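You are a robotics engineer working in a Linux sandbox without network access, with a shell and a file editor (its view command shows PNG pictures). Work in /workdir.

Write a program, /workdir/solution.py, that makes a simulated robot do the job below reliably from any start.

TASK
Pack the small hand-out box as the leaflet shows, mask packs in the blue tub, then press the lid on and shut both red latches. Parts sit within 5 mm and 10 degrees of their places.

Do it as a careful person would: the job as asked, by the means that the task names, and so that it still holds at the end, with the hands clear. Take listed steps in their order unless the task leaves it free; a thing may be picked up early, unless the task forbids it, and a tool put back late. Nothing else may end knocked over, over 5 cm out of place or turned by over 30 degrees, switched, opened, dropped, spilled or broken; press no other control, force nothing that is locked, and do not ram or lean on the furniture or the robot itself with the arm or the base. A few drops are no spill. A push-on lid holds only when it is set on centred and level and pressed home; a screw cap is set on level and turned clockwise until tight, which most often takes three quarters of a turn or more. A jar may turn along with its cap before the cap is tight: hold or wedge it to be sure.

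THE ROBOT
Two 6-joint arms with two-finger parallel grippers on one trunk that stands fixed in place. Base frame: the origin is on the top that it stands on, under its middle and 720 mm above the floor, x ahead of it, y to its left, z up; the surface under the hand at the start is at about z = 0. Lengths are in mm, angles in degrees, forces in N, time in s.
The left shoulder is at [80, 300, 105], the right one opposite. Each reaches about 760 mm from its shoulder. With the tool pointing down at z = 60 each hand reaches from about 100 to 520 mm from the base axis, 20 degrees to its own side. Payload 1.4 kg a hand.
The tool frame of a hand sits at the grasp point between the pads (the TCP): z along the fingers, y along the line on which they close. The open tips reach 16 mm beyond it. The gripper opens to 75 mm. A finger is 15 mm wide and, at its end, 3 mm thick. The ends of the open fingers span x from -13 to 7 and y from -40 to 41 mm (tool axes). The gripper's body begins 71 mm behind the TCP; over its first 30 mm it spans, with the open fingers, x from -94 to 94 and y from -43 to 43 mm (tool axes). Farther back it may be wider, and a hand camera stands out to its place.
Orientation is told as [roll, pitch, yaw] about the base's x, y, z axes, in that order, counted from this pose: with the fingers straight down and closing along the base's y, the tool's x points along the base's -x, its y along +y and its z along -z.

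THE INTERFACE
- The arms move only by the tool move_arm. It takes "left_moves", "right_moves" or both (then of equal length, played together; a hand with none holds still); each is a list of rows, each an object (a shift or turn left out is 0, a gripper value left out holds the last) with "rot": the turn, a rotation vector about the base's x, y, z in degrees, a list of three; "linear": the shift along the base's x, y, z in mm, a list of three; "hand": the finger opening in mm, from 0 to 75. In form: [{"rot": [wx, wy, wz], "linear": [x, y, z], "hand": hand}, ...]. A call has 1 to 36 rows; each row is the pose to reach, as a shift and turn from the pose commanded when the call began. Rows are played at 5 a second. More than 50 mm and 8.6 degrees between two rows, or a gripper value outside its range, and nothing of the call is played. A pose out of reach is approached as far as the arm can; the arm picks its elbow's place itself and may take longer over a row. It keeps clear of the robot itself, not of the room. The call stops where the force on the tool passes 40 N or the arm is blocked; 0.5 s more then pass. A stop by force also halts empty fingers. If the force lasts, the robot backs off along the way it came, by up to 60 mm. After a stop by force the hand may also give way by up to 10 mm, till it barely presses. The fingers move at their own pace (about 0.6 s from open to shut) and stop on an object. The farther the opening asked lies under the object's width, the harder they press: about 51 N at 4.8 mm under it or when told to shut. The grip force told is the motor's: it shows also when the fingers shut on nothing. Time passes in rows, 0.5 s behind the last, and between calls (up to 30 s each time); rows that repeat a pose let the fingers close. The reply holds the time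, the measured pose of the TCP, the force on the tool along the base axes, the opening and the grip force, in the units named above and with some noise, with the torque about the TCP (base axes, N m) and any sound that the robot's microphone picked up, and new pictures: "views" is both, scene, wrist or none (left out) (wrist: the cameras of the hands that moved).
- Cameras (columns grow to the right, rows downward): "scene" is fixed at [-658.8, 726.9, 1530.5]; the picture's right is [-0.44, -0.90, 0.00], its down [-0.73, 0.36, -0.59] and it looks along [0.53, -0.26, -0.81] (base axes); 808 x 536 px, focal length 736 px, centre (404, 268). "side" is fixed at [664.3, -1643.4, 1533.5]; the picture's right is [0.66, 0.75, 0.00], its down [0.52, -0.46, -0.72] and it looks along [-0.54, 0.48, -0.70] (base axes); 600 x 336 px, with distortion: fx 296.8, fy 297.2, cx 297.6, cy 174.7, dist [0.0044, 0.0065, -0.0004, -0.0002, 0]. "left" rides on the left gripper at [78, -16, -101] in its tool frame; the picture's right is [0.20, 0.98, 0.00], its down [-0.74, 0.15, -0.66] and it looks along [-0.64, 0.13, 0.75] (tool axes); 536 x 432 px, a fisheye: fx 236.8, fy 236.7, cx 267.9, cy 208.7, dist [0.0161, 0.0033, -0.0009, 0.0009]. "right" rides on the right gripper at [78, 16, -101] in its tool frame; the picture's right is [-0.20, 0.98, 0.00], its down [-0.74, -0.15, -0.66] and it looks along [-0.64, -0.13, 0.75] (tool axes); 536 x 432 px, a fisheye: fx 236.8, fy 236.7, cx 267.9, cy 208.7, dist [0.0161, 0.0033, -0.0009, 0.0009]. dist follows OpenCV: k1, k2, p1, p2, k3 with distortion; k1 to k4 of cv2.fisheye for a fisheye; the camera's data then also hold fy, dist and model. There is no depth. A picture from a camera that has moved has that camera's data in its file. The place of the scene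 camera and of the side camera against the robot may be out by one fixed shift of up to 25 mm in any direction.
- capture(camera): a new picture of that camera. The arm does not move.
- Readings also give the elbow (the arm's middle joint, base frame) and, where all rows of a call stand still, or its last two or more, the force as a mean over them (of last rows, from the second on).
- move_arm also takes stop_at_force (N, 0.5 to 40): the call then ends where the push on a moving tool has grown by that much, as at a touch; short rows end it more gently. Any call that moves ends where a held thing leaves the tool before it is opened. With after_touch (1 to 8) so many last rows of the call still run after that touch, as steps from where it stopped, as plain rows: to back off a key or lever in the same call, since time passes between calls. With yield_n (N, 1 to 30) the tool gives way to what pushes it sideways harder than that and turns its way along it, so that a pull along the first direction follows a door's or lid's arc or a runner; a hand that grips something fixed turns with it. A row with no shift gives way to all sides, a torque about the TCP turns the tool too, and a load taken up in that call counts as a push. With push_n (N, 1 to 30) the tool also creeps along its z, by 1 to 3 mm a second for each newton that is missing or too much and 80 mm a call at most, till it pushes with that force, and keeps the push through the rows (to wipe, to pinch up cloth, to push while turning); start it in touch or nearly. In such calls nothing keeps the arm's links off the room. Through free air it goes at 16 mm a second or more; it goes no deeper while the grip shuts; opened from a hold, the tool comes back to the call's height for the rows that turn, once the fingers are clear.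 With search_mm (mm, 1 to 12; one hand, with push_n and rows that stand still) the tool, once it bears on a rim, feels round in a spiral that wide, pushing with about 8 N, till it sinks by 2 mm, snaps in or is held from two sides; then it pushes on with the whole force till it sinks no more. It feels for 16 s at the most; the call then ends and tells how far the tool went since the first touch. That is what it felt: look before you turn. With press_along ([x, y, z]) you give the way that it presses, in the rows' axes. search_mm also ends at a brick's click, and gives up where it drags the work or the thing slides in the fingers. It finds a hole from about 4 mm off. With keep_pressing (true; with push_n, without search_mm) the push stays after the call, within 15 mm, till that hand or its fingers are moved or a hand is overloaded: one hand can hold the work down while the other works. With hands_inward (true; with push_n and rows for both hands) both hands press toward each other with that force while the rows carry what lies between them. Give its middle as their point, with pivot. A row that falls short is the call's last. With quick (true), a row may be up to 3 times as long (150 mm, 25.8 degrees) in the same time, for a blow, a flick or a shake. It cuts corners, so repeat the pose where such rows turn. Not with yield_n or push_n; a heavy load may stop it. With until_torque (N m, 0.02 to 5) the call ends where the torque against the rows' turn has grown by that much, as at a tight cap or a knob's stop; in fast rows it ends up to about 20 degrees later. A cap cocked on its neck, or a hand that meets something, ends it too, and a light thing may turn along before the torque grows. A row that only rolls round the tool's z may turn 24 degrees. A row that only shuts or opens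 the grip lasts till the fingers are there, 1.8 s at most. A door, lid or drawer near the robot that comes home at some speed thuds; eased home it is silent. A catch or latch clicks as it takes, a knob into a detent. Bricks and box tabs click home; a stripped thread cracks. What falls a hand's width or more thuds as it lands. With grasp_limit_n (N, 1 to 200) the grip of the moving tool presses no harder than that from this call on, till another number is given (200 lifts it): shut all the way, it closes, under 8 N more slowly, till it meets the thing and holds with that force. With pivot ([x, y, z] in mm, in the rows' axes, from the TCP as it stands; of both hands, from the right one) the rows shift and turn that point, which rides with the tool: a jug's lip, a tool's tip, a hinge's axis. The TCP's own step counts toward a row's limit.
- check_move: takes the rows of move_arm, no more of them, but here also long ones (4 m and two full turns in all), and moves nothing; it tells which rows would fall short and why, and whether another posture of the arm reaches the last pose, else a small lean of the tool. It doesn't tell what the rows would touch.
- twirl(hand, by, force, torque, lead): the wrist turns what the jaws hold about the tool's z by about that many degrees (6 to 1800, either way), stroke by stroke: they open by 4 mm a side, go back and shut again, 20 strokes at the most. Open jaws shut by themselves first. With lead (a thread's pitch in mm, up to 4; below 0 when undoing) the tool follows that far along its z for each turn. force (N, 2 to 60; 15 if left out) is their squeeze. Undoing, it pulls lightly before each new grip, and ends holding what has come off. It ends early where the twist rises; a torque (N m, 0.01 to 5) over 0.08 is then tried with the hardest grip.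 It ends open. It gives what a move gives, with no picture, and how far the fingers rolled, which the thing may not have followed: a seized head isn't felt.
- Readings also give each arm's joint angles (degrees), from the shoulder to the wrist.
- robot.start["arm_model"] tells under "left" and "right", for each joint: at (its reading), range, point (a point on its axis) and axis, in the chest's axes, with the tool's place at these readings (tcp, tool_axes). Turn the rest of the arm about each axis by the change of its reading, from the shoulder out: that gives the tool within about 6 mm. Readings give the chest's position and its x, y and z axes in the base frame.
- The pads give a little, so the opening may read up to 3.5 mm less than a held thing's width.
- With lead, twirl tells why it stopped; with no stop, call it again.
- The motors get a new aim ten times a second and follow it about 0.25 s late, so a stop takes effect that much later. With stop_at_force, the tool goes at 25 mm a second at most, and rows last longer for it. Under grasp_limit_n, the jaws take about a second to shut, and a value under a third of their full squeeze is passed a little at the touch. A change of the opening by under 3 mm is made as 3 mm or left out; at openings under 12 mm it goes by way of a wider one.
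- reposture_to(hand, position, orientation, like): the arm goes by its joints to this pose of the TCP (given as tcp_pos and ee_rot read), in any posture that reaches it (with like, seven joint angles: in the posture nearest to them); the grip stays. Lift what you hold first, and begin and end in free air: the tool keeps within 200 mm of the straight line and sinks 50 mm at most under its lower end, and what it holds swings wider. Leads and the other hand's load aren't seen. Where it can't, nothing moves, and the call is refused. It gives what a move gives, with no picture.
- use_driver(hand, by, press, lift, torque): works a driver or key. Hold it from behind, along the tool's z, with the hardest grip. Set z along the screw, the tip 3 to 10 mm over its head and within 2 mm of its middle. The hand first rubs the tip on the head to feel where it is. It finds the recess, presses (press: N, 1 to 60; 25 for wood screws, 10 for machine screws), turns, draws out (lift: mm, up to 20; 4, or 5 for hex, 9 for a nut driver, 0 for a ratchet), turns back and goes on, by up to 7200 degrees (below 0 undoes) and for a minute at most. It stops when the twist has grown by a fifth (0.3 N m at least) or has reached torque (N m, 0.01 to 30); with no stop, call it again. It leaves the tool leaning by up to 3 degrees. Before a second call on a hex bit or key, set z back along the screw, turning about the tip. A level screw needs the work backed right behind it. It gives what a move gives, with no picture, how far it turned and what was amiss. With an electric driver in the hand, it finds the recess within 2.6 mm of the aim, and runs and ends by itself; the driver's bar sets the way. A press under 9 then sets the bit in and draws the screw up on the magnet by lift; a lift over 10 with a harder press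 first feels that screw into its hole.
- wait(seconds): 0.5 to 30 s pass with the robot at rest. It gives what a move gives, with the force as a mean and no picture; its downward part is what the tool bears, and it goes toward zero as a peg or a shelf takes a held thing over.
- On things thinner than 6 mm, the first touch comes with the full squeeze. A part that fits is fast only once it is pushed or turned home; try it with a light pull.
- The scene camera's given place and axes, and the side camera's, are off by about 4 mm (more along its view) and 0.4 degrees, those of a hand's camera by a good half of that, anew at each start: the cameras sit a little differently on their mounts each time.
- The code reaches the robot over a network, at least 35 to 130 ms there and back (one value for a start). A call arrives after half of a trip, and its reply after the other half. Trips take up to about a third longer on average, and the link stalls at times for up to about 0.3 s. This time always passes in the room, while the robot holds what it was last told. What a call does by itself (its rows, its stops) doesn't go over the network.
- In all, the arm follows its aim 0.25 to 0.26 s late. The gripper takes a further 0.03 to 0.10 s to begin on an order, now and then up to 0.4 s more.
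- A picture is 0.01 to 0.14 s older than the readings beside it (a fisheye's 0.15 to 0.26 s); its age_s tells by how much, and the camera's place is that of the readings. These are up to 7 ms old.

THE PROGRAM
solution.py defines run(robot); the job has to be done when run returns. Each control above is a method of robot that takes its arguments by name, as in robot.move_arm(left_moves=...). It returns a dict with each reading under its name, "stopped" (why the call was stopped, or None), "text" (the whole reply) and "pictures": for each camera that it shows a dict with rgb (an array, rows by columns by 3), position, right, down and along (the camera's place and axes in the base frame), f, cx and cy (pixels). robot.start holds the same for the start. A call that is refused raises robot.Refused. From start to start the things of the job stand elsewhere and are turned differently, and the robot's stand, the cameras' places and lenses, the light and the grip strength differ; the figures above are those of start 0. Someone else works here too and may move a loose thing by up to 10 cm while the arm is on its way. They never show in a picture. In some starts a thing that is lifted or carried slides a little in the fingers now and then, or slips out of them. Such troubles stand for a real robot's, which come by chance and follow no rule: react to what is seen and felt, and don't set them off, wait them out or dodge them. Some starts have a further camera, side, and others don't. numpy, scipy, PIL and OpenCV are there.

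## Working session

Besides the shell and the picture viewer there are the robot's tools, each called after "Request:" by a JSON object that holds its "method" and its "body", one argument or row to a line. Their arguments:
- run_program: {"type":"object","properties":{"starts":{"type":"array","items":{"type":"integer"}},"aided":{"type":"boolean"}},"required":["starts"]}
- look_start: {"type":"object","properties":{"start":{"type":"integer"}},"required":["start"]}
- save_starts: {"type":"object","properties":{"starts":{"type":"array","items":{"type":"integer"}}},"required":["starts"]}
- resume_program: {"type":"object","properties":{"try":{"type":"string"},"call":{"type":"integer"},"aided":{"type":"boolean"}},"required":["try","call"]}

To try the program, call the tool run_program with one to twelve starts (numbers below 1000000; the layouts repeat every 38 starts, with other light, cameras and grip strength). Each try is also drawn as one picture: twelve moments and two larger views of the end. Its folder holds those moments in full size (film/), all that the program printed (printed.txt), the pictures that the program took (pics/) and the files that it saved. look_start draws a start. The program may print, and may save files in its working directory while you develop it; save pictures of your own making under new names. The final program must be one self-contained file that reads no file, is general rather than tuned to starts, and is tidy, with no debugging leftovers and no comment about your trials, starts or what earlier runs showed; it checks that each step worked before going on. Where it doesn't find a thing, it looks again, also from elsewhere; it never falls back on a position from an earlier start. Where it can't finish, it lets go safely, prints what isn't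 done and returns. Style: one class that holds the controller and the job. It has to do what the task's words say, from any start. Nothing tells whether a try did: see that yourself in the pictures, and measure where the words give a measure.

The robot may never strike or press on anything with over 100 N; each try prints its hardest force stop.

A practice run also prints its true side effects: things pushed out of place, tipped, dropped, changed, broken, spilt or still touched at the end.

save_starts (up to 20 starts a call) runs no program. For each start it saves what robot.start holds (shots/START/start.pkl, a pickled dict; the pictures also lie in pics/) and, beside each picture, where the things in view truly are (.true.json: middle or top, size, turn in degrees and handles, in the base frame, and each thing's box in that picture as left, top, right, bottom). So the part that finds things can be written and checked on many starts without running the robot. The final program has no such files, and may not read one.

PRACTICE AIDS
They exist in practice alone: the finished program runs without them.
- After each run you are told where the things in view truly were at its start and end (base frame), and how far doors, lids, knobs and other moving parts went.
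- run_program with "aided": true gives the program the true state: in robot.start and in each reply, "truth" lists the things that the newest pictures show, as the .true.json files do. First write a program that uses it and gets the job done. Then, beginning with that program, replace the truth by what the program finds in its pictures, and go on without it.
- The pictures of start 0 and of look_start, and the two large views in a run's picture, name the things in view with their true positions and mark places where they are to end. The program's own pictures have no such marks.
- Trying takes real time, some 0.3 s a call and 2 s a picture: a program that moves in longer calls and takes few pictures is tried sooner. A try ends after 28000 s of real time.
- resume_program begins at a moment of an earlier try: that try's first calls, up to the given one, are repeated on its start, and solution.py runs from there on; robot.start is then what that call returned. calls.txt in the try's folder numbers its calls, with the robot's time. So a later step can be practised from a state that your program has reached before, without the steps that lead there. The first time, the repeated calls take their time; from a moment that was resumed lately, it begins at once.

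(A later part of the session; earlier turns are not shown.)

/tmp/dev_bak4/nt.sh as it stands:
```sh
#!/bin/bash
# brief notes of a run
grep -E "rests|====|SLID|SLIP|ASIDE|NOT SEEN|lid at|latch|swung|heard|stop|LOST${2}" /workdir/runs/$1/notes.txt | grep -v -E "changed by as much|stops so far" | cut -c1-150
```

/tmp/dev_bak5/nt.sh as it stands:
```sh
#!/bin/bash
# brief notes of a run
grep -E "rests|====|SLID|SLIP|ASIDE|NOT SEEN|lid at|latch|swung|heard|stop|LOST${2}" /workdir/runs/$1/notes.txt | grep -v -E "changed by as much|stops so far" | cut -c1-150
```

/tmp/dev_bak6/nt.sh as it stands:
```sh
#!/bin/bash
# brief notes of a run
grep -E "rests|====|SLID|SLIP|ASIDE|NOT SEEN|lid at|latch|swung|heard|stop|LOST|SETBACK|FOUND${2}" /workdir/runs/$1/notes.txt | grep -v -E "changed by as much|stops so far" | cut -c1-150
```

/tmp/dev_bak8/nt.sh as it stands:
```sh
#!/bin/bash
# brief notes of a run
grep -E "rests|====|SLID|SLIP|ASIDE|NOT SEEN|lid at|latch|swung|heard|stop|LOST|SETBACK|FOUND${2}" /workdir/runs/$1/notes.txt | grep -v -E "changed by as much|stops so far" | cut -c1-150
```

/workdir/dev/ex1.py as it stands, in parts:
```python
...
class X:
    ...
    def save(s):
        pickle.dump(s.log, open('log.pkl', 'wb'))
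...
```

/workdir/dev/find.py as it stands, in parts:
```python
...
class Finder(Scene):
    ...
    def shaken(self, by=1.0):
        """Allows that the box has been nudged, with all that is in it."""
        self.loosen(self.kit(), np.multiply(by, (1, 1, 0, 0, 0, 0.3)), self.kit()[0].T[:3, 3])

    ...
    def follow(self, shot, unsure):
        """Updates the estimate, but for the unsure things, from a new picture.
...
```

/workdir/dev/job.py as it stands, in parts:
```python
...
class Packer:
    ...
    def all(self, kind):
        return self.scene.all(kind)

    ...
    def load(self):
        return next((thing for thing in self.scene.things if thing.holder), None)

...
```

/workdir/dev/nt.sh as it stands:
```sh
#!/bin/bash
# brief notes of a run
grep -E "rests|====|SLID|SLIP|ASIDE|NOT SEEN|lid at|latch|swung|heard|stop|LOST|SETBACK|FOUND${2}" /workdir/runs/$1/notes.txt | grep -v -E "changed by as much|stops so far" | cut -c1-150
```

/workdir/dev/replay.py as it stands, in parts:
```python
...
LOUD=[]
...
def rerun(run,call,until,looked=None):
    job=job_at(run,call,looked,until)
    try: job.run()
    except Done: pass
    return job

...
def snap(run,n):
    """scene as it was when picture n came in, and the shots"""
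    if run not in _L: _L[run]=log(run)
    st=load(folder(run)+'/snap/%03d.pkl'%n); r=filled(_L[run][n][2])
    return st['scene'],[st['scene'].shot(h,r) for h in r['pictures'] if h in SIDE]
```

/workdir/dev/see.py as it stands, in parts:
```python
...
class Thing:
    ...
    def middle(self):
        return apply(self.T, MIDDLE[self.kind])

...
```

```bash
cd /workdir; tail -25 runs/040_start149/notes.txt | cut -c1-220; ls runs/040_start149/snap | tail -4; cat dev/replay.py
```

```text
149 464    line [-0.3  3.   2.1  0.8 -0.3  0. ]
150 466    line [-0.9 -0.6 -1.7 -0.5  0.5 -0.1]
151 468    down 14.0 [-1.3 -1.8 11.2 -0.6  0.6 -0.2]
152 471    leant [ 2.4  0.4  2.4  0.4  0.3 -0.6]
153 473    down 0.4 [-3.7 -1.7  1.7 -0.2  0.8  0. ]
154 475    leant [ 4.1 -0.8  1.  -0.2  0.7  1.1]
155 476 stop stopped in row 4 (right hand): the force on the tool changed by as much as was asked; [ 3.6 -0.6  5.5  0.2  0.1  1.1] [-4.5, -5.8, -2.6]
155 476    down -4 [ 3.6 -0.4  1.5  0.2  0.1  1.1]
157 481 look [-0.1  0.  -0.  -0.  -0.1  0. ] bo0.83/153 wi0.60/21 
157 481 rests [3.4 0.2 0.4] 1.2 True ([16, -16, -12], 0.86, 33)
157 481 ==== wipes right 3.8 lean 0 at [ 0.  0. 47.] [ 485.4 -235.1] -> [170. -40.   0.] 
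158 486 look [-0.  -0.  -0.1  0.  -0.   0. ]  
159 488 look [-0.  -0.1 -0.3 -0.  -0.  -0. ]  
159 488    over [-0.2  0.1  0.7  0.3 -0.5 -0. ]
160 491    line [-0.2  0.4  0.   0.3 -0.4 -0. ]
161 494    at [ 0.4  1.   0.6  0.2  0.2 -0.1]
162 495 grip 20.5 29.9
163 502 look [ 0.1 -0.1  0.   0.   0.   0. ] wi*0.62/47 wi0.53/14 
163 502    in hand [-0.6  0.3  0.9  0.  -0.3  0.2] 20.5 
164 507 look [ 0.  -0.1  0.   0.   0.   0. ] ma0.37/22 wi*0.68/47 
164 507    in hand [ 0.4  0.  -0.5 -0.   0.4 -0.1] 20.5 
164 507    over [ 0.6 -0.3 20.9 -0.3 -0.1  0.2]
165 510    line [ 0.8 -0.1 -0.7 -0.   0.1  0. ]
166 512 stop stopped in row 9 (right hand): the force on the tool changed by as much as was asked; [-0.4 -0.4  4.2  0.2 -0.1  0.2] [0.2, 0.0, -0.5]
166 512    down -4 [-0.4 -0.2  0.2  0.2 -0.1  0.2]
159.pkl
163.pkl
164.pkl
168.pkl
from devrun import *
import glob, sys
def sheet(ims, name='a', cols=2, labels=None):
    ims=[np.ascontiguousarray(i) for i in ims]
    if labels is not None:
        for i,l in zip(ims,labels): cv2.putText(i,str(l),(4,18),0,0.55,(255,255,0),2)
    while len(ims)%cols: ims.append(np.zeros_like(ims[0]))
    cv2.imwrite('/workdir/v/'+name+'.png',np.vstack([np.hstack(ims[i:i+cols]) for i in range(0,len(ims),cols)])[:,:,::-1])
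def folder(run): return glob.glob(f'/workdir/runs/{run}')[0]
def log(run):
    out={}; files=sorted(f for f in glob.glob(folder(run)+'/pics/*.png') if os.path.basename(f)[:3]!='000' and ('left' in f or 'right' in f))
    files.sort(key=lambda f:int(os.path.basename(f).split('_')[0]))
    with open(folder(run)+'/log.pkl','rb') as f:
        while True:
            try: n,name,kw,r=pickle.load(f)
            except EOFError: break
            out[n]=(name,kw,r)
    need=[p for n in out for c,p in sorted(out[n][2]['pictures'].items()) if c in SIDE]
    for p,f in zip(need[::-1],files[::-1]): p['file']=f
    return out
def filled(r):
    return dict(r,pictures={c:dict(p,rgb=cv2.imread(p['file'])[:,:,::-1]) for c,p in r['pictures'].items() if 'file' in p})
LOUD=[]
class Done(Exception): pass
class Fake:
    Refused=KeyError; steps=99
    def __init__(s,run,at,until,looked=None):
        s.L,s.calls,s.until,s.cb=log(run),at,until,looked
    def __getattr__(s,name):
        def call(**kw):
            s.calls+=1
            if s.calls>s.until or s.calls not in s.L: raise Done
            return filled(s.L[s.calls][2])
        return call
    def checkpoint(s,job): pass
    def found(s,job,shots): pass
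    def write(s,*w):
        if LOUD: print(*w)
    def looked(s,job,shot):
        if s.cb: s.cb(job,shot)
def job_at(run,call,looked=None,until=None):
    at=max(int(os.path.basename(f)[:-4]) for f in glob.glob(folder(run)+'/ck/*.pkl') if int(os.path.basename(f)[:-4])<=call)
    job=Packer.__new__(Packer); job.__dict__.update(load(folder(run)+'/ck/%03d.pkl'%at),robot=Fake(run,at,until or call,looked))
    return job
def rerun(run,call,until,looked=None):
    job=job_at(run,call,looked,until)
    try: job.run()
    except Done: pass
    return job

_L={}
def snap(run,n):
    """scene as it was when picture n came in, and the shots"""
    if run not in _L: _L[run]=log(run)
    st=load(folder(run)+'/snap/%03d.pkl'%n); r=filled(_L[run][n][2])
    return st['scene'],[st['scene'].shot(h,r) for h in r['pictures'] if h in SIDE]
```

```bash
cd /workdir; sed -n 700,835p dev/solution_039.txt; sed -n 1005,1100p dev/solution_039.txt
```

```text
                weight = e['w'] = e['clarity'] / (1 + (e['off'] / (0.45 * reach)) ** 2) ** 2 / EDGE_NOISE ** 2
                H[np.ix_(k, k)] += J.T @ (J * weight[:, None])
                pull[k] += J.T @ (weight * e['off'])
            step = np.linalg.solve(H, pull)
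            moved += step
            self.shift(step)
            for i, shot in enumerate(shots):
                shot.slack = moved[n + 6 * i:n + 6 * i + 6].copy()
                self.aim(shot)
        if keep:
            self.cov = np.linalg.inv(H)[:n, :n]

    def support(self, shots, thing):
        """The share of a thing's edge points that the pictures bear out, and how many of them they could show."""
        found = [self.measure(shot, [thing], 3) for shot in shots]
        good = np.concatenate([e['good'] for e in found])
        return good.sum() / max(len(good), 1), len(good)

    def snap(self, shots, thing, axes, reaches=(8, 5, 3, 3)):
        """Draws one thing alone toward the pictures. The columns of axes are the nudges that it may take, each as large
        as is likely. Returns how much the pictures speak for the pose that it comes to."""
        moved = np.zeros(axes.shape[1])
        for reach in reaches:
            H, pull, evidence = np.eye(len(moved)), -moved, 0
            for shot in shots:
                e = self.measure(shot, [thing], reach)
                J = self.slopes(e, self.place(thing, shot)[:3, 3])
                J = (J.reshape(-1, 3) @ (shot.tool[:3, :3] if thing.holder else np.eye(3))).reshape(-1, 6) @ axes
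                weight = e['clarity'] / (1 + (e['off'] / (0.45 * reach)) ** 2) ** 2 / EDGE_NOISE ** 2
                H, pull = H + J.T @ (J * weight[:, None]), pull + J.T @ (weight * e['off'])
                evidence += np.sum((e['good'] - 0.45) * np.minimum(e['scale'], 1.5))
            step = np.linalg.solve(H, pull)
            moved, thing.T = moved + step, nudge(thing.T, axes @ step)
        return evidence - 0.5 * moved @ moved


# ---------------------------------------------------------------- finding things

CELL = 3.0
GRID = np.stack(np.meshgrid(np.arange(0, 790, CELL), np.arange(-790, 950, CELL), indexing='ij'), -1)
# What each kind shows from above: colour, height, half length, half width.
TOPS = {'mask': (GREEN, 56, 49, 8.5), 'wipes': (BLUE, 54, 46, 10), 'bottle': (ORANGE, 59, 9, 9),
        'tub': (DARK, 35, 55, 94), 'lid': (RED, 31, 59, 8.5)}
COUNTS = {'tub': 1, 'lid': 1, 'mask': 5, 'wipes': 5, 'bottle': 5}


def plan_view(shots, images, z, grow=0, grid=GRID):
    """A map of the level z, as images from the shots agree on it."""
    P = np.dstack([grid, np.full(grid.shape[:2], z)])
    total, weights = 0, 0.03
    for shot, image in zip(shots, images):
        uv, away = shot.project(P), norm(P - shot.T[:3, 3])
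        weight = sample(shot.clear, uv) * (300 / np.maximum(away, 250)) ** 2 * (shot.T[2, 3] - z) / away
        patch = sample(image * shot.clear, uv)
        if grow:
            patch = cv2.dilate(cv2.blur(patch, (5, 5)), cv2.getStructuringElement(cv2.MORPH_ELLIPSE, (grow, grow)))
        total, weights = total + weight * patch, weights + weight
    return (total / weights).astype(np.float32)


def peaks(scores, yaws, apart, count, least):
    """The best places in a stack of score maps, one map for each yaw."""
    best, which, out = np.max(scores, 0), np.argmax(scores, 0), []
    while len(out) < count and best.max() > least:
        at = np.unravel_index(np.argmax(best), best.shape)
        out.append((best[at], flat(*GRID[at], yaws[which[at]])))
        best[norm(GRID - GRID[at]) < apart] = 0
    return out


def patch_places(shots, colour, z, length, width, count):
    """Places where a rectangle of one colour stands out at the level z."""
    view, yaws = plan_view(shots, [shot.patches[colour] for shot in shots], z), np.arange(0, 180, 180 if length == width else 5)
    n = int((np.hypot(length, width) + 12) / CELL)
    around = np.stack(np.meshgrid(*[np.arange(-n, n + 1) * CELL] * 2, indexing='ij'), -1)
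    scores = []
    for yaw in yaws:
        outside = np.max(np.abs(around @ rz(yaw)[:2, :2]) - (length, width), -1)
        inner, rim = ramp(-outside, 0, 3), ramp(outside, 1, 4) * (outside < 12)
        scores.append(cv2.filter2D(view, -1, inner / inner.sum() - 0.7 * rim / rim.sum(), borderType=cv2.BORDER_CONSTANT))
    return peaks(scores, yaws, max(min(length, width) + 12, 0.6 * length), count, 0.15)


def box_places(shots):
    """Places with a red latch at either end."""
    view = cv2.GaussianBlur(plan_view(shots, [shot.patches[RED] for shot in shots], 62, 9), (0, 0), 4)
    yaws = np.arange(0, 180, 2)
    ends = [[sample(view, (GRID - GRID[0, 0] + s * 175 * rz(yaw)[:2, 0])[..., ::-1] / CELL) for s in (1, -1)] for yaw in yaws]
    return peaks([np.sqrt(a * b) for a, b in ends], yaws, 50, 3, 0.1)


def coloured(kind):
    """The coloured parts of a kind as convex bodies, each with its colour and the way it faces."""
    return [(colour, np.vstack([V + s * (0.2 + half * UP) for s in (1, -1)]), facing)
            for colour, half, V, facing in MARKS[kind] if colour not in (GREY, LIGHT)]


def skin(kind):
    """Points on the coloured parts of a kind, with the area that each stands for along its normal, and with its colour."""
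    rng, parts = np.random.default_rng(0), np.zeros((0, 7))
    for colour, V, facing in coloured(kind):
        body = ConvexHull(V)
        triangles, normals = V[body.simplices], body.equations[:, :3]
        areas = norm(np.cross(triangles[:, 1] - triangles[:, 0], triangles[:, 2] - triangles[:, 0])) / 2
        areas *= np.sum(normals * (triangles[:, 0] - MIDDLE[kind]) * (facing or 1), 1) > 1
        n = int(np.sqrt(areas.sum()) * 1.2)
        k = np.searchsorted(np.cumsum(areas), (np.arange(n) + 0.5) * areas.sum() / n)
        P = np.sum(rng.dirichlet(np.ones(3), n)[..., None] * triangles[k], 1)
        covered = np.max(parts[:, :3] @ normals.T + body.equations[:, 3], 1) < 1
        parts = np.vstack([parts[~covered], np.c_[P, normals[k] * areas.sum() / n, np.full(n, colour)]])
    return parts


def likeness(shots, news, points, Ts):
    """For each pose of a skin, how much of what is new in the shots it accounts for."""
    P, N, total = carried(Ts, points), carried(Ts, points[:, 3:6]) - Ts[:, None, :3, 3], 0
    for shot, new in zip(shots, news):
        rays, uv = shot.T[:3, 3] - P, shot.project(P)
        uv[..., 1] = uv[..., 1].clip(0, ROWS - 1) + ROWS * points[:, 6]
        seen = np.maximum(np.sum(N * rays, 2), 0) * (300 / norm(rays)) ** 2 / norm(rays)
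        total = total + np.sum(sample(np.vstack(new), uv) * seen, 1)
    return total


def laid(kind, T):
    """The pose nearest to T in which a thing rests flat on the table."""
    middle = MIDDLE[kind]
    if kind == 'bottle' and abs(T[2, 2]) < 0.7:
        T = T @ flat(0, 0, np.degrees(np.arctan2(T[2, 1], T[2, 0])))
    level = T[2, :3] * (np.abs(T[2, :3]) == np.abs(T[2, :3]).max())
    R = Rotation.align_vectors([UP], [T[:3, :3] @ level])[0].as_matrix() @ T[:3, :3]
    return pose(apply(T, middle) * (1, 1, 0) + UP * (np.abs(R[2]) @ (BOUNDS[kind][1] - middle)), R) @ pose(-middle)


class Finder(Scene):
    """A scene that can also find its things."""
            thing.T = thing.T @ pose((0, 0, 57), rx(180))
            self.doubt(thing, np.full(6, 1.0), anew=True)
        rest = laid(kind, thing.T)
        ends = [(x, 0, z) for x in thing.bounds[:, 0] * (kind != 'bottle') for z in thing.bounds[:, 2]]
        if np.abs(apply(thing.T, ends) - apply(rest, ends))[:, 2].max() < 5.5:
            thing.T = rest
            self.doubt(thing, STANDING / 3, anew=True)
        return thing

    def find_closed(self, shots):
        """Finds the closed box by its lid. Tells whether it did."""
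        before, lid = self.state(), self.all('lid')[0]
        self.remove(lid)
        self.find(shots, 'lid', SEAT)
        found = [thing.T @ flat(0, 0, a) for thing in self.all('lid') for a in (0, 180)]
        self.restore(before)
        if found:
            lid.T = min(found, key=lambda T: norm(gap(T, lid.T)))
            self.doubt(lid, STANDING / 2, anew=True)
        return bool(found)

    def match(self, shot, things):
        """Fits the estimate to one picture. Returns for each thing that should show the share of it that does, and how large it is."""
        shot.slack = np.zeros(6)
        self.seek(shot, things)
        self.fit([shot], things)
        e = self.measure(shot, things, 3)
        return {self.things[k]: (e['good'][e['owner'] == k].mean(), np.sum(e['scale'][e['owner'] == k])) for k in np.unique(e['owner'])}

    def follow(self, shot, unsure):
        """Updates the estimate, but for the unsure things, from a new picture.
        Returns the things that should show and don't, each with how large it should be."""
        self.doubt(shot.hand, ARM_DRIFT)
        box, before, things = self.kit()[0], self.state(), [thing for thing in self.things if thing is not unsure]
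        shares = self.match(shot, things)
        share, size = shares.get(box, (1, 0))
        if share < 0.55 and size > 60:
            self.restore(before)
            self.shaken(14)
            shaken = self.state()
            if self.match(shot, things).get(box, (0, 0))[0] > share + 0.15:
                before = shaken
            self.restore(before)
            shares = self.match(shot, things)
        lost = {thing: size for thing, (share, size) in shares.items() if share < 0.3 and size > 14 and not thing.holder}
        if lost:
            self.restore(before)
            self.match(shot, [thing for thing in things if thing not in lost])
        return lost

    def slid(self, shot, thing):
        """Checks whether a held thing has slid or swung between the pads, and follows it if so."""
        start, at, tried = thing.T, apply(thing.T, thing.grip.at), []
        swings = range(-48, 49, 8) if thing.swings() else [0]
        for swing, sink in [(0, 0)] + [(a, z) for a in swings for z in (0, 6, 12) if a or z]:
            thing.T = pose(at + UP * sink, ry(swing)) @ pose(-at) @ start
            evidence = self.snap([shot], thing, pivoted(thing.T, at) * 3 * thing.play())
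            tried.append((evidence - 3 * bool(swing) - sink / 4, thing.T))
        thing.T = max(tried, key=lambda found: found[0])[1]
        moved = gap(thing.T, start)
        if abs(moved[4]) < 5 and norm(moved[:3]) < 4:
            thing.T = start
            return False
        self.doubt(thing, np.full(6, 0.05), anew=True)
        self.loosen([thing], 2 * thing.play(), at)
        return True

    def settle(self, shot, thing, guesses):
        """Takes the pose near one of the guesses that fits the picture best; the first is the likeliest. Tells whether any fits."""
        tried = []
        self.aim(shot)
        for guess in guesses:
            thing.T = guess
            evidence = self.snap([shot], thing, pivoted(guess, guess[:3, 3]) * (2.5, 2.5, 0.7, 2, 1.5, 2))
            tried.append((evidence - 4 * bool(tried), thing.T))
        thing.T = max(tried, key=lambda found: found[0])[1]
        share, count = self.support([shot], thing)
        return share > 0.3 or count < 8

    def sight_latch(self, shot, hinge):
        """Where a latch's hinge is, how far the latch is swung up, and the share of it that the picture bears out."""
        def covered(blocks, T):
            mask = np.zeros(shot.clear.shape, np.uint8)
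            for block in blocks:
                V = np.vstack([corners(block), corners(block) * (1, 0, 1)])
                cv2.fillConvexPoly(mask, cv2.convexHull((16 * shot.project(apply(T, V))).astype(np.int32)), 1, shift=4)
            return mask > 0

        def match(guess):
            latch = covered(LATCH, hinge @ pose(guess[:3], ry(-guess[3])))
            lid = covered([slab(110, 154, -50, 50, -4, 8)], hinge @ pose(guess[:3]) @ inv(HINGE))[latch]
            red, clear = shot.hues[RED][latch], shot.clear[latch]
            return np.sum((2 * red - 1 + lid * (1 - red)) * clear) - 50 * np.sum(np.log1p((guess[:3] / (2.5, 2.5, 0.8)) ** 2)), clear.sum()

        guesses = [np.array([x, 0, 0, angle], float) for x in range(-36, 37, 4) for angle in range(-12, 91, 11)]
        found = []
```

```bash
cd /workdir/dev; cat > t61.py <<'E'
from replay import *
import numpy.linalg as la
real=la.svd
def spy(a,*k,**kw):
    try: return real(a,*k,**kw)
    except Exception as e:
        print('FAIL',a.shape,np.isfinite(a).all(),np.abs(a).max()); np.save('/tmp/bad.npy',a); raise
np.linalg.svd=spy
LOUD.append(1)
try: rerun('040_start149',167,169)
except Exception as e: print(repr(e))
E
python3 t61.py 2>&1 | tail -12
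```

```text
162 495 grip 20.5 29.9
163 502 look [ 0.  -0.2  0.   0.  -0.   0. ] wi*0.62/47 wi0.59/14 
163 502    in hand [-0.6  0.3  0.9 -0.  -0.3  0.2] 20.5 
164 507 look [-0.  -0.1 -0.   0.  -0.   0. ] ma0.34/22 wi*0.64/49 
164 507    in hand [ 0.1 -0.1 -1.2  0.1  0.   0.1] 20.5 
164 507    over [ 0.9 -0.1 21.7  0.  -0.2 -0. ]
165 510    line [ 0.9 -0.2  0.1  0.3  0.  -0.2]
166 512 stop stopped in row 9 (right hand): the force on the tool changed by as much as was asked; [-0.2 -0.5  5.   0.5 -0.2  0. ] [0.2, 0.0, -0.5]
166 512    down -4 [-0.1 -0.   1.   0.5 -0.2  0. ]
168 516 look [-0.2 -0.1 -0.1  0.  -0.1  0. ]  
168 516 rests [ -92.5 -128.2   -3.3] 88.4 False ([10], 0.6, 47)
168 516 ==== wipes left 2.2 lean 0 at [ 0.  0. 47.] [170.6 -39.1] -> [ 33.3 -68.    4. ] 
```

```bash
cd /workdir/dev; cat > t61.py <<'E'
from replay import *
import numpy.linalg as la
real=la.svd
def spy(a,*k,**kw):
    print('svd',a.shape,np.isfinite(a).all(),np.abs(a).max(), np.sort(np.abs(a[a!=0]))[:3])
    try: return real(a,*k,**kw)
    except Exception as e:
        print('FAIL'); np.save('/tmp/bad.npy',a); raise
np.linalg.svd=spy
np.set_printoptions(suppress=False)
sc,(shot,)=snap('040_start149',168)
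sc.shaken()
print([(t.kind,t.packed,t.middle().round()) for t in sc.things])
w=[t for t in sc.all('wipes') if not t.packed][0]
print(np.isfinite(sc.cov).all(), np.linalg.eigvalsh(sc.cov)[[0,-1]])
print(sc.follow(shot,w))
E
python3 t61.py 2>&1 | tail -22; python3 -c "
import numpy as np; np.show_config()" | grep -i -E "name|version" | head -12; env | grep -i -E "thread|blas"
```

```text
FAIL
Traceback (most recent call last):
  File "/workdir/dev/t61.py", line 16, in <module>
    print(sc.follow(shot,w))
          ~~~~~~~~~^^^^^^^^
  File "/workdir/dev/find.py", line 308, in follow
    shares = self.match(shot, things)
  File "/workdir/dev/find.py", line 298, in match
    self.seek(shot, things)
    ~~~~~~~~~^^^^^^^^^^^^^^
  File "/workdir/dev/see.py", line 399, in seek
    U, S, V = (part[..., :8] if i < 2 else part[:8] for i, part in enumerate(np.linalg.svd(self.jacobian(shot, e)[:, :-6] @ L, False)))
                                                                             ~~~~~~~~~~~~~^^^^^^^^^^^^^^^^^^^^^^^^^^^^^^^^^^^^^^^^^^^
  File "/workdir/dev/t61.py", line 6, in spy
    try: return real(a,*k,**kw)
                ~~~~^^^^^^^^^^^
numpy.linalg.LinAlgError: SVD did not converge
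      "name": "gcc",
      "version": "14.2.1",
      "name": "cython",
      "version": "3.2.1",
      "name": "gcc",
      "version": "14.2.1",
      "name": "scipy-openblas",
      "version": "0.3.30",
      "name": "scipy-openblas",
      "version": "0.3.30",
    "version": "3.13"
numpy/__config__.py:155: UserWarning: Install `pyyaml` for better output
  warnings.warn("Install `pyyaml` for better output", stacklevel=1)
```

```bash
cd /workdir/dev; python3 t61.py 2>&1 | head -6 | cut -c1-900; python3 -c "
import numpy as np, scipy.linalg as sl
a=np.load('/tmp/bad.npy'); print(a.shape,np.isfinite(a).all(),np.abs(a).max(), np.linalg.matrix_rank(a+0) if 0 else '')
print(sl.svd(a,full_matrices=False,lapack_driver='gesvd')[1][:14])
print(np.sqrt(np.abs(np.linalg.eigh(a.T@a)[0][::-1][:14])))
"; grep -n "linalg\|ConvexHull\|align_vectors\|from_matrix" ../dev/solution_039.txt | cut -c1-170
```

```text
[('box', False, array([297., 157.,  37.])), ('tub', np.True_, array([379., 156.,  26.])), ('lid', False, array([621., 545.,  19.])), ('mask', np.True_, array([381.,  90.,  35.])), ('mask', np.True_, array([378., 122.,  36.])), ('mask', np.True_, array([380., 190.,  36.])), ('mask', np.True_, array([377., 223.,  35.])), ('mask', np.True_, array([381., 157.,  35.])), ('wipes', np.True_, array([267., 192.,  32.])), ('wipes', False, array([170., -40.,  28.])), ('wipes', np.True_, array([263., 158.,  32.])), ('wipes', np.True_, array([265.,  89.,  31.])), ('wipes', np.True_, array([262., 124.,  32.])), ('bottle', False, array([ 461., -125.,   33.])), ('bottle', False, array([488., -19.,  32.])), ('bottle', False, array([ 402., -273.,   33.])), ('bottle', False, array([ 255., -179.,   33.])), ('bottle', False, array([ 296., -125.,   33.]))]
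True [4.4e-07 1.0e+02]
svd (283, 160) True 1.3587771826881172 [1.9e-07 2.5e-07 4.7e-07]
FAIL
Traceback (most recent call last):
  File "/workdir/dev/t61.py", line 16, in <module>
(283, 160) True 1.3587771826881172 
[15.47658751 12.02698705  6.39478113  5.74680483  3.67205353  2.96537007
  2.06253861  1.92023816  1.71098767  0.92716426  0.57119816  0.46131763
  0.387305    0.35953471]
[15.47658751 12.02698705  6.39478113  5.74680483  3.67205353  2.96537007
  2.06253861  1.92023816  1.71098767  0.92716426  0.57119816  0.46131763
  0.387305    0.35953471]
12:from scipy.spatial import ConvexHull
42:    return np.degrees(Rotation.from_matrix(R).as_rotvec())
93:    return np.linalg.norm(v, axis=-1)
476:            axes = Rotation.from_matrix(np.column_stack([pic['right'], pic['down'], pic['along']])).as_matrix()
484:            self.cov = np.linalg.inv(np.linalg.inv(self.cov) + A.T @ A / 5.0 ** 2)
676:        L = np.linalg.cholesky(self.cov)
677:        U, S, V = (part[..., :8] if i < 2 else part[:8] for i, part in enumerate(np.linalg.svd(self.jacobian(shot, e)[:, :-6] @ L, False)))
689:        prior = np.linalg.inv(self.cov)
703:            step = np.linalg.solve(H, pull)
710:            self.cov = np.linalg.inv(H)[:n, :n]
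731:            step = np.linalg.solve(H, pull)
801:        body = ConvexHull(V)
830:    R = Rotation.align_vectors([UP], [T[:3, :3] @ level])[0].as_matrix() @ T[:3, :3]
1113:        turn = Rotation.align_vectors([(0, np.sign(across[1]), 0)], [across])[0].as_matrix()
```

```bash
cd /workdir; bash dev/nt.sh 040_start152 | grep -v "rests.*True" | cut -c1-170 | head -120
```

```text
19 66 ==== tub left 5.5 lean 0 at [54. 18. 37.] [536.5 252.5] -> [-79.   0.   4.] 
33 123 ==== mask left 1.4 lean 0 at [ 0.  0. 47.] [237.9 461.3] -> [ 0. 34.  3.] 
46 162 ==== mask left 1.6 lean 0 at [ 0.  0. 47.] [335.8 449.6] -> [-0.  0.  3.] 
58 198 ==== mask left 1.8 lean 0 at [ 0.  0. 47.] [185.7 654.9] -> [  0. -34.   3.] 
72 241 ==== mask left 1.9 lean 0 at [ 0.  0. 47.] [117.9 418.3] -> [-0. 68.  3.] 
84 278 ==== mask left 2.7 lean 0 at [ 0.  0. 47.] [597.2 387.7] -> [  0. -68.   3.] 
90 298    in hand [-1.3  0.  10.7 -0.  -1.6 -0.1] 17.0 SLID
97 315    in hand [ 19.7   0.  -15.9  -0.   31.2   0. ] 17.0 SLID
97 315 SETBACK a mask would not go in
104 332 rests [102.1  44.5  -8.5] 1.1 False ([24], 0.65, 90)
104 332 ==== mask left 4.2 lean 0 at [-17.   0.  47.] [410.7 178.9] -> [ -0. -68.   3.] 
116 365 ==== wipes left 1.6 lean 0 at [ 0.  0. 47.] [242.9 -83.5] -> [33.3 -0.   4. ] 
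131 405 ==== wipes left 2.1 lean 0 at [ 0.  0. 47.] [345.7 -56.6] -> [ 33.3 -34.    4. ] 
146 445 ==== wipes right 3.5 lean 0 at [-17.   0.  47.] [ 493.1 -182.1] -> [33.3 34.   4. ] 
162 490 ==== wipes left 3.6 lean 12 at [ 0.  0. 47.] [ 163. -214.] -> [ 33.3 -68.    4. ] 
170 518    in hand [1.6 0.  4.3 0.1 0.2 0.1] 20.5 SLID
179 539 ==== wipes right 4.6 lean 0 at [ 0.  0. 47.] [ 311.6 -346.7] -> [33.3 68.   4. ] 
196 590 ==== bottle left 1.7 lean 0 at [ 0.  0. 58.] [433.5  97.8] -> [103.2 -34.    4. ] 
209 628 ==== bottle left 1.7 lean 0 at [ 0.  0. 58.] [411.8  33.2] -> [103.2 -68.    4. ] 
221 661 ==== bottle left 3.8 lean 0 at [ 0.  0. 58.] [564.2 132.4] -> [103.2  -0.    4. ] 
233 695 ==== bottle right 3.5 lean 0 at [ 0.  0. 58.] [ 431.4 -331.4] -> [170. -20.   0.] 
245 730 rests [   1.2 -326.1   -3.7] 0.4 False ([19], 0.84, 37)
245 730 ==== bottle left 2.1 lean 0 at [ 0.  0. 58.] [171.1 -20.5] -> [103.2  34.    4. ] 
258 772 ==== bottle right 7.8 lean 0 at [ 0.  0. 58.] [ 506.1 -300.8] -> [130. -60.   0.] 
270 807 rests [ -39.6 -366.4   -3.7] 1.0 False ([22], 0.87, 40)
270 807 ==== bottle left 6.3 lean 0 at [ 0.  0. 58.] [129.7 -60.3] -> [103.2  68.    4. ] 
283 851    in hand [-12.    0.   -6.8  -0.  -15.   -0. ] 18.4 SLID
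283 851 SETBACK a bottle would not go in
291 876 NOT SEEN ([-11], 0.09, 27)
297 FOUND bottle [168.4 423.7  33. ] [-0.0, -0.0, 1.0] -71 []
297 903 ==== bottle left 6.7 lean 0 at [ 0.  0. 58.] [168.4 423.7] -> [103.2  68.    4. ] 
309 943    in hand [-10.3   0.2  -7.5  -0.  -14.5  -0. ] 18.4 SLID
309 943 SETBACK a bottle would not go in
317 968 rests [-16.8 114.9  -3.6] 0.5 False ([14], 0.9, 27)
317 968 ==== bottle left 8.9 lean 0 at [ 0.  0. 58.] [216.8 418.5] -> [103.2  68.    4. ] 
329 1002 ==== lid left 3.8 lean 0 at [ 0.  0. 31.] [604.6 598.7] -> [ 0.  -0.  70.2] 
343 1047    lid at 0 [ 5.  -4.3  8.8 -1.4 -1.6 -0.7]
344 1051    lid at 6 [ 6.8 -9.5  7.9 -3.  -1.1 -0.7]
345 1055    lid at 11 [  7.8 -13.2   6.6  -4.   -1.4  -0.5]
348 1070    in hand [ 1.1  0.3 -3.5  1.2  7.1  0.4] 17.8 SLID
353 1081    lid at 0 [ 6.2 -2.4 10.6 -1.1 -1.7 -0.5]
354 1085 stop stopped in row 18 (left hand): the arm was blocked; the commanded pose is now the mea [ 3.2 -2.7  2.2  0.4 -2.6 -0.1] [3.3, 2.1, 0.6]
354 1085    lid at 6 [10.7 -4.8  8.6 -0.7 -4.3 -0.6]
355 1090    lid at 11 [14.2 -6.9  6.9 -1.2 -4.7 -0. ]
355 1090 SETBACK a lid would not go in
363 1116 rests [255.2 224.3 -69.3] 72.8 False ([119], 0.85, 248)
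363 1116 ==== lid left 4.7 lean 0 at [ 0.  0. 31.] [491.7 423. ] -> [ 0.   0.  70.2] 
377 1157    lid at 0 [ 5.3 -3.3  7.7 -0.9 -1.3 -0.1]
378 1161    lid at 6 [ 5.7 -6.3  6.1 -1.7 -1.6 -0.7]
379 1166    lid at 11 [  7.5 -11.6   3.5  -3.   -1.6  -0.4]
396 1204    lid at 0 [ 6.9 -4.   8.  -1.3 -2.  -0.4]
397 1208    lid at 6 [ 8.8 -9.3  6.9 -2.4 -2.2 -0.8]
398 1213    lid at 11 [  8.7 -13.3   4.7  -3.6  -2.5  -1.1]
406 1226 SETBACK a lid would not go in
412 1249 rests [294.  141.4 -68.6] 72.4 False ([146], 0.88, 300)
412 1249 ==== lid left 6.3 lean 0 at [ 0.  0. 31.] [530.3 342. ] -> [ 0.  -0.  70.2] 
425 1288    lid at 0 [ 8.3 -2.9  7.9 -0.7 -1.7 -1.3]
426 1292    lid at 6 [ 9.3 -3.3  6.6 -0.8 -1.9 -1.7]
427 1296    lid at 11 [10.8 -7.   3.1 -1.8 -1.9 -1.4]
444 1334    lid at 0 [ 7.8 -3.1  8.3 -0.9 -2.1 -0.7]
445 1338    lid at 6 [ 8.5 -5.1  7.  -1.  -2.  -1.1]
446 1343    lid at 11 [10.3 -8.7  3.5 -2.  -2.1 -0.9]
454 1356 SETBACK a lid would not go in
455 1361 look [-0.  0. -0.  0. -0. -0.] bo0.08/77 li*0.74/480 ma0.00/23 wi0.23/28 bo0.03/39 LOST
455 1361 SETBACK the box is not where it was
460 1390    in hand [ 2.1  1.  -1.7 -1.8  5.3 -0.2] 17.6 SLID
465 1406 rests [  7.6 384.3 -68.5] 23.4 False ([151], 0.88, 328)
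465 1406 ==== lid left 6.7 lean 0 at [ 0.  0. 31.] [209.6 545.7] -> [ 0.  -0.  70.2] 
476 1441    lid at 0 [ 1.2 -1.5  8.8 -0.4 -0.6  0.2]
477 1445    lid at 6 [ 1.9 -0.3  7.7  0.  -0.6  0.5]
478 1450    lid at 11 [-0.2 -2.3  1.  -0.2  0.2  0.7]
484 1459 ==== latch left [255.1 326. ]
486 1466 latch -14.0 [ 0.  3. -0.] 1.0
492 1481    swung 36.0 [-4.8 -1.9  5.2] [2.3 3.8 1.4]
494 1486 latch 50.5 [-1.5  0.   0. ] 0.9
494 1486 ==== latch right [157.7   3.6]
496 1495 latch -12.0 [-3.  5.  0.] 0.9
502 1509    swung 38.6 [ 3.5  0.7 -4.8] [-2.6 -5.6 -2.4]
504 1514 latch 78.0 [1.  2.5 0. ] 0.9
511 1527 latch 88.5 [0.5 1.  0. ] 0.9
511 1527 ==== latch left [249.3 317.4]
513 1534 latch 82.0 [13.5  3.  -0. ] 0.9
514 1538 latch 51.5 [-1.5  2.  -0. ] 0.9
514 1538 ==== latch left [246.3 323.1]
515 1542 latch 51.5 [ 1.  1. -0.] 1.0
521 1556    swung 36.0 [ 2.9 -1.9 -1.5] [0.1 4.3 1. ]
523 1561 latch 80.0 [ 0.  2. -0.] 0.9
532 1577 latch 89.5 [0.  0.5 0. ] 0.9
```

View /workdir/runs/040_start152/film.png

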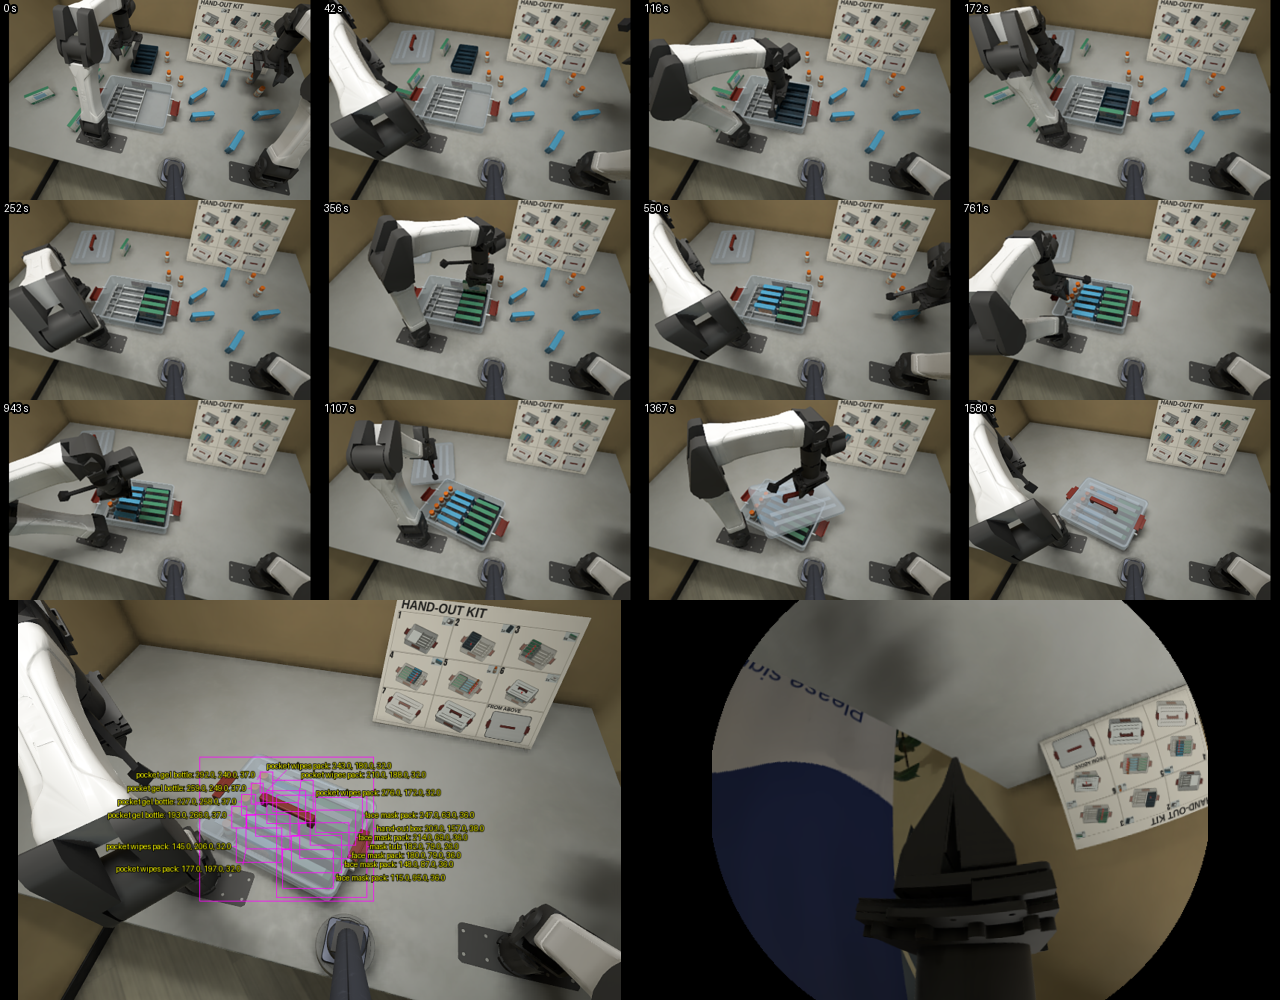

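```bash
cd /workdir; awk '$1>=329 && $1<=364' runs/040_start152/notes.txt | cut -c1-210; echo; awk '$1>=270 && $1<=292' runs/040_start152/notes.txt | cut -c1-210
```

```text
329 1002 look [-0.   0.  -0.1  0.  -0.  -0. ] bo0.73/210 wi0.32/24 wi0.51/51 
329 1002 rests [-0.1 -0.   0.2] 0.5 True ([18], 0.92, 33)
329 1002 ==== lid left 3.8 lean 0 at [ 0.  0. 31.] [604.6 598.7] -> [ 0.  -0.  70.2] 
330 1009 look [ 0.   0.   0.1 -0.   0.1  0. ] li0.90/408 
331 1012 look [ 0.  0. -0. -0. -0.  0.] li0.77/555 
331 1012    over [-0.3 -0.6 -7.7 -0.5  0.7  0.3]
332 1014    line [ 0.8  0.2  0.7  0.2 -0.1 -0.3]
333 1017    at [ 0.5 -1.1  2.6  0.3 -0.1 -0.4]
334 1018    at [-0.5 -0.   0.2  0.1 -0.  -0.4]
335 1020 grip 17.6 51.3
336 1026 look [ 0. -0.  0.  0. -0.  0.] li*0.69/558 
336 1026    in hand [ 0.2 -0.3  0.4 -0.   0.  -0.2] 17.6 
337 TEXT ['the left upper arm leant on something, up to 5 N']
338 1035 look [0. 0. 0. 0. 0. 0.] li*0.66/570 
338 1035    in hand [ 0.9 -0.4 -1.5  1.7  2.9  0.1] 17.6 
338 1035    over [ 5.6  1.4 25.1  2.9 -0.5 -2. ]
339 TEXT ['the left upper arm leant on something, up to 5 N']
339 1039    line [ 5.3  0.3 -0.6  0.3 -1.3  0.2]
340 1041    line [ 3.5 -0.8  0.5 -0.2 -1.2 -0.2]
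341 TEXT ['the left upper arm leant on something, up to 4 N']
341 1043    line [ 3.1 -0.7  0.8 -0.4 -0.9 -0.3]
342 TEXT ['the left upper arm leant on something, up to 6 N']
342 1045    line [ 2.2 -1.7  1.2 -0.6 -0.8 -0.4]
343 TEXT ['the left upper arm leant on something, up to 6 N']
343 1047 stop stopped in row 5 (left hand): the force on the tool changed by as much as was asked;  [ 4.1 -3.5 12.9 -1.5 -1.6 -0.7] [0.3, -1.5, -0.3]
343 1047    lid at 0 [ 5.  -4.3  8.8 -1.4 -1.6 -0.7]
344 TEXT ['the left upper arm leant on something, up to 7 N']
344 1051    lid at 6 [ 6.8 -9.5  7.9 -3.  -1.1 -0.7]
345 TEXT ['the left upper arm leant on something, up to 8 N']
345 1055    lid at 11 [  7.8 -13.2   6.6  -4.   -1.4  -0.5]
346 TEXT ['the left upper arm leant on something, up to 5 N']
346 1061 look [ 0.  0. -0.  0. -0.  0.] bo0.40/28 li*0.59/573 
346 1061    in hand [-1.  -0.1 -3.4 -0.9  1.4 -0.7] 17.6 
347 TEXT ['the left upper arm leant on something, up to 6 N']
348 TEXT ['the left upper arm leant on something, up to 5 N']
348 1070 look [0. 0. 0. 0. 0. 0.] li*0.60/594 
348 1070    in hand [ 1.1  0.3 -3.5  1.2  7.1  0.4] 17.8 SLID
348 1070    over [ 8.4  2.7 26.2  7.  -1.7 -1.5]
349 TEXT ['the left upper arm leant on something, up to 6 N']
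349 1074    line [ 6.3  1.5 -1.5  0.6 -2.1 -0.3]
350 TEXT ['the left upper arm leant on something, up to 5 N']
350 1076    line [ 5.   0.8 -0.3  0.1 -1.8 -0.6]
351 TEXT ['the left upper arm leant on something, up to 6 N']
351 1078    line [ 2.9 -1.5  1.1 -0.2 -2.1 -0.8]
352 TEXT ['the left upper arm leant on something, up to 7 N']
352 1080    line [ 2.8 -0.8  1.1 -0.8 -0.9 -0.2]
353 TEXT ['the left upper arm leant on something, up to 23 N']
353 1081 stop stopped in row 4 (left hand): the force on the tool changed by as much as was asked;  [ 5.4 -1.8 14.6 -1.1 -1.7 -0.5] [1.5, -0.1, -0.1]
353 1081    lid at 0 [ 6.2 -2.4 10.6 -1.1 -1.7 -0.5]
354 TEXT ['the left upper arm leant on something, up to 18 N', 'stops so far: 1']
354 1085 stop stopped in row 18 (left hand): the arm was blocked; the commanded pose is now the mea [ 3.2 -2.7  2.2  0.4 -2.6 -0.1] [3.3, 2.1, 0.6]
354 1085    lid at 6 [10.7 -4.8  8.6 -0.7 -4.3 -0.6]
355 TEXT ['the left upper arm leant on something, up to 20 N', 'stops so far: 1']
355 1090    lid at 11 [14.2 -6.9  6.9 -1.2 -4.7 -0. ]
355 1090 SETBACK a lid would not go in
356 TEXT ['stops so far: 1']
356 1097 look [0. 0. 0. 0. 0. 0.] li*0.62/589 
356 1097    in hand [-1.2 -0.  -2.2 -0.8  0.8 -0.3] 17.6 
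357 TEXT ['stops so far: 1']
357 1103 look [0. 0. 0. 0. 0. 0.] li*0.62/590 
357 1103    in hand [ 0.2  0.  -0.2 -0.1 -0.1 -0.1] 17.6 
357 1103    over [ 0.8  0.8 22.5 -0.  -0.5 -0. ]
358 TEXT ['stops so far: 1']
358 1108    line [ 0.3 -1.2 -0.6 -0.3 -0.1  0. ]
359 TEXT ['stops so far: 1']
359 1109    line [ 0.9 -0.9  0.7 -0.2 -0.4  0. ]
360 TEXT ['stops so far: 1']
360 1111    line [ 0.8 -0.7  0.7 -0.2 -0.4 -0. ]
361 TEXT ['stops so far: 1']
361 1113 stop stopped in row 6 (left hand): the force on the tool changed by as much as was asked;  [ 1.1  1.2  7.   0.1 -0.2  0. ] [-1.2, -0.5, 4.2]
361 1113    down -4 [ 1.2  1.2  3.   0.1 -0.2  0. ]
362 TEXT ['stops so far: 1']
363 TEXT ['stops so far: 1']
363 1116 look [0. 0. 0. 0. 0. 0.]  
363 1116 rests [255.2 224.3 -69.3] 72.8 False ([119], 0.85, 248)
363 1116 ==== lid left 4.7 lean 0 at [ 0.  0. 31.] [491.7 423. ] -> [ 0.   0.  70.2] 
364 TEXT ['stops so far: 1']
364 1120 look [ 0.  0. -0.  0. -0. -0.] li0.93/411 

270 807 look [-0.  -0.1  0.1  0.  -0.  -0. ]  
270 807 rests [ -39.6 -366.4   -3.7] 1.0 False ([22], 0.87, 40)
270 807 ==== bottle left 6.3 lean 0 at [ 0.  0. 58.] [129.7 -60.3] -> [103.2  68.    4. ] 
272 817 look [-0.  0. -0. -0.  0.  0.] tu0.35/21 
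273 819 look [-0.  0.  0.  0.  0. -0.] tu0.33/21 
273 819    over [-0.4 -1.8 -1.2  0.9 -0.5  1.8]
274 822    line [ 0.3 -0.4  0.1  0.1 -0.2 -0.1]
275 824    at [-0.2  0.5  0.4  0.   0.3 -0.3]
276 826 grip 18.4 23.5
276 826    slant 0 0
277 832 look [-0.1  0.1  0.2 -0.  -0.  -0. ] bo0.72/150 li0.74/171 
277 832    in hand [ 0.1 -0.1  1.5  0.  -0.   0. ] 18.1 
278 836 look [ 0.1 -0.  -0.1  0.  -0.   0. ] bo0.80/143 
278 836    in hand [-0.4  0.  -1.4  0.  -0.2 -0. ] 18.4 
278 836    over [ 2.9  8.8 44.8  2.3 -1.2 -0.9]
279 839    line [ 0.4  4.6  1.   1.4 -0.2 -0.2]
280 841    line [-0.8 -0.7 -0.1 -0.2  0.8 -0. ]
281 843 stop stopped in row 5 (left hand): the force on the tool changed by as much as was asked;  [-2.4  1.3 11.9  0.4  1.  -0.2] [-0.8, 1.4, -1.8]
281 843    down 14.0 [-3.5  1.6 26.   0.4  1.  -0.2]
282 845 stop stopped in row 7 (left hand): the force on the tool changed by as much as was asked;  [-5.4  6.9  9.   2.4  1.6 -0.8] [-0.4, 2.8, -1.8]
282 845    down 14.0 [-7.2  9.4 23.2  2.4  1.6 -0.8]
283 851 look [ 0.   0.2 -0.1 -0.1  0.1  0. ] bo0.79/171 tu0.43/14 li0.72/170 bo*1.00/16 
283 851    in hand [-12.    0.   -6.8  -0.  -15.   -0. ] 18.4 SLID
283 851 SETBACK a bottle would not go in
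287 868 stop stopped in row 13 (left hand): the force on the tool changed by as much as was asked; [ 3.3 -1.8 10.6 -0.5 -1.   0.3] [-0.1, -0.8, -1.3]
287 868    down -4 [ 4.1 -2.2  6.7 -0.5 -1.   0.3]
288 870 stop stopped in row 6 (left hand): the force on the tool changed by as much as was asked;  [ 5.5 -3.8 10.4 -1.5 -2.3  0.9] [0.2, 0.0, -1.0]
288 870    down -4 [ 7.7 -5.2  6.7 -1.5 -2.2  0.9]
289 872    down -4 [ 6.8 -4.6  5.  -1.4 -2.1  0.8]
291 876 look [ 0.   0.  -0.1 -0.  -0.   0. ] bo0.87/138 wi0.41/22 wi0.55/31 
291 876 NOT SEEN ([-11], 0.09, 27)
292 880 look [-0.   0.1  0.2 -0.1 -0.   0. ] bo0.85/158 li0.78/192 bo0.56/29 
```

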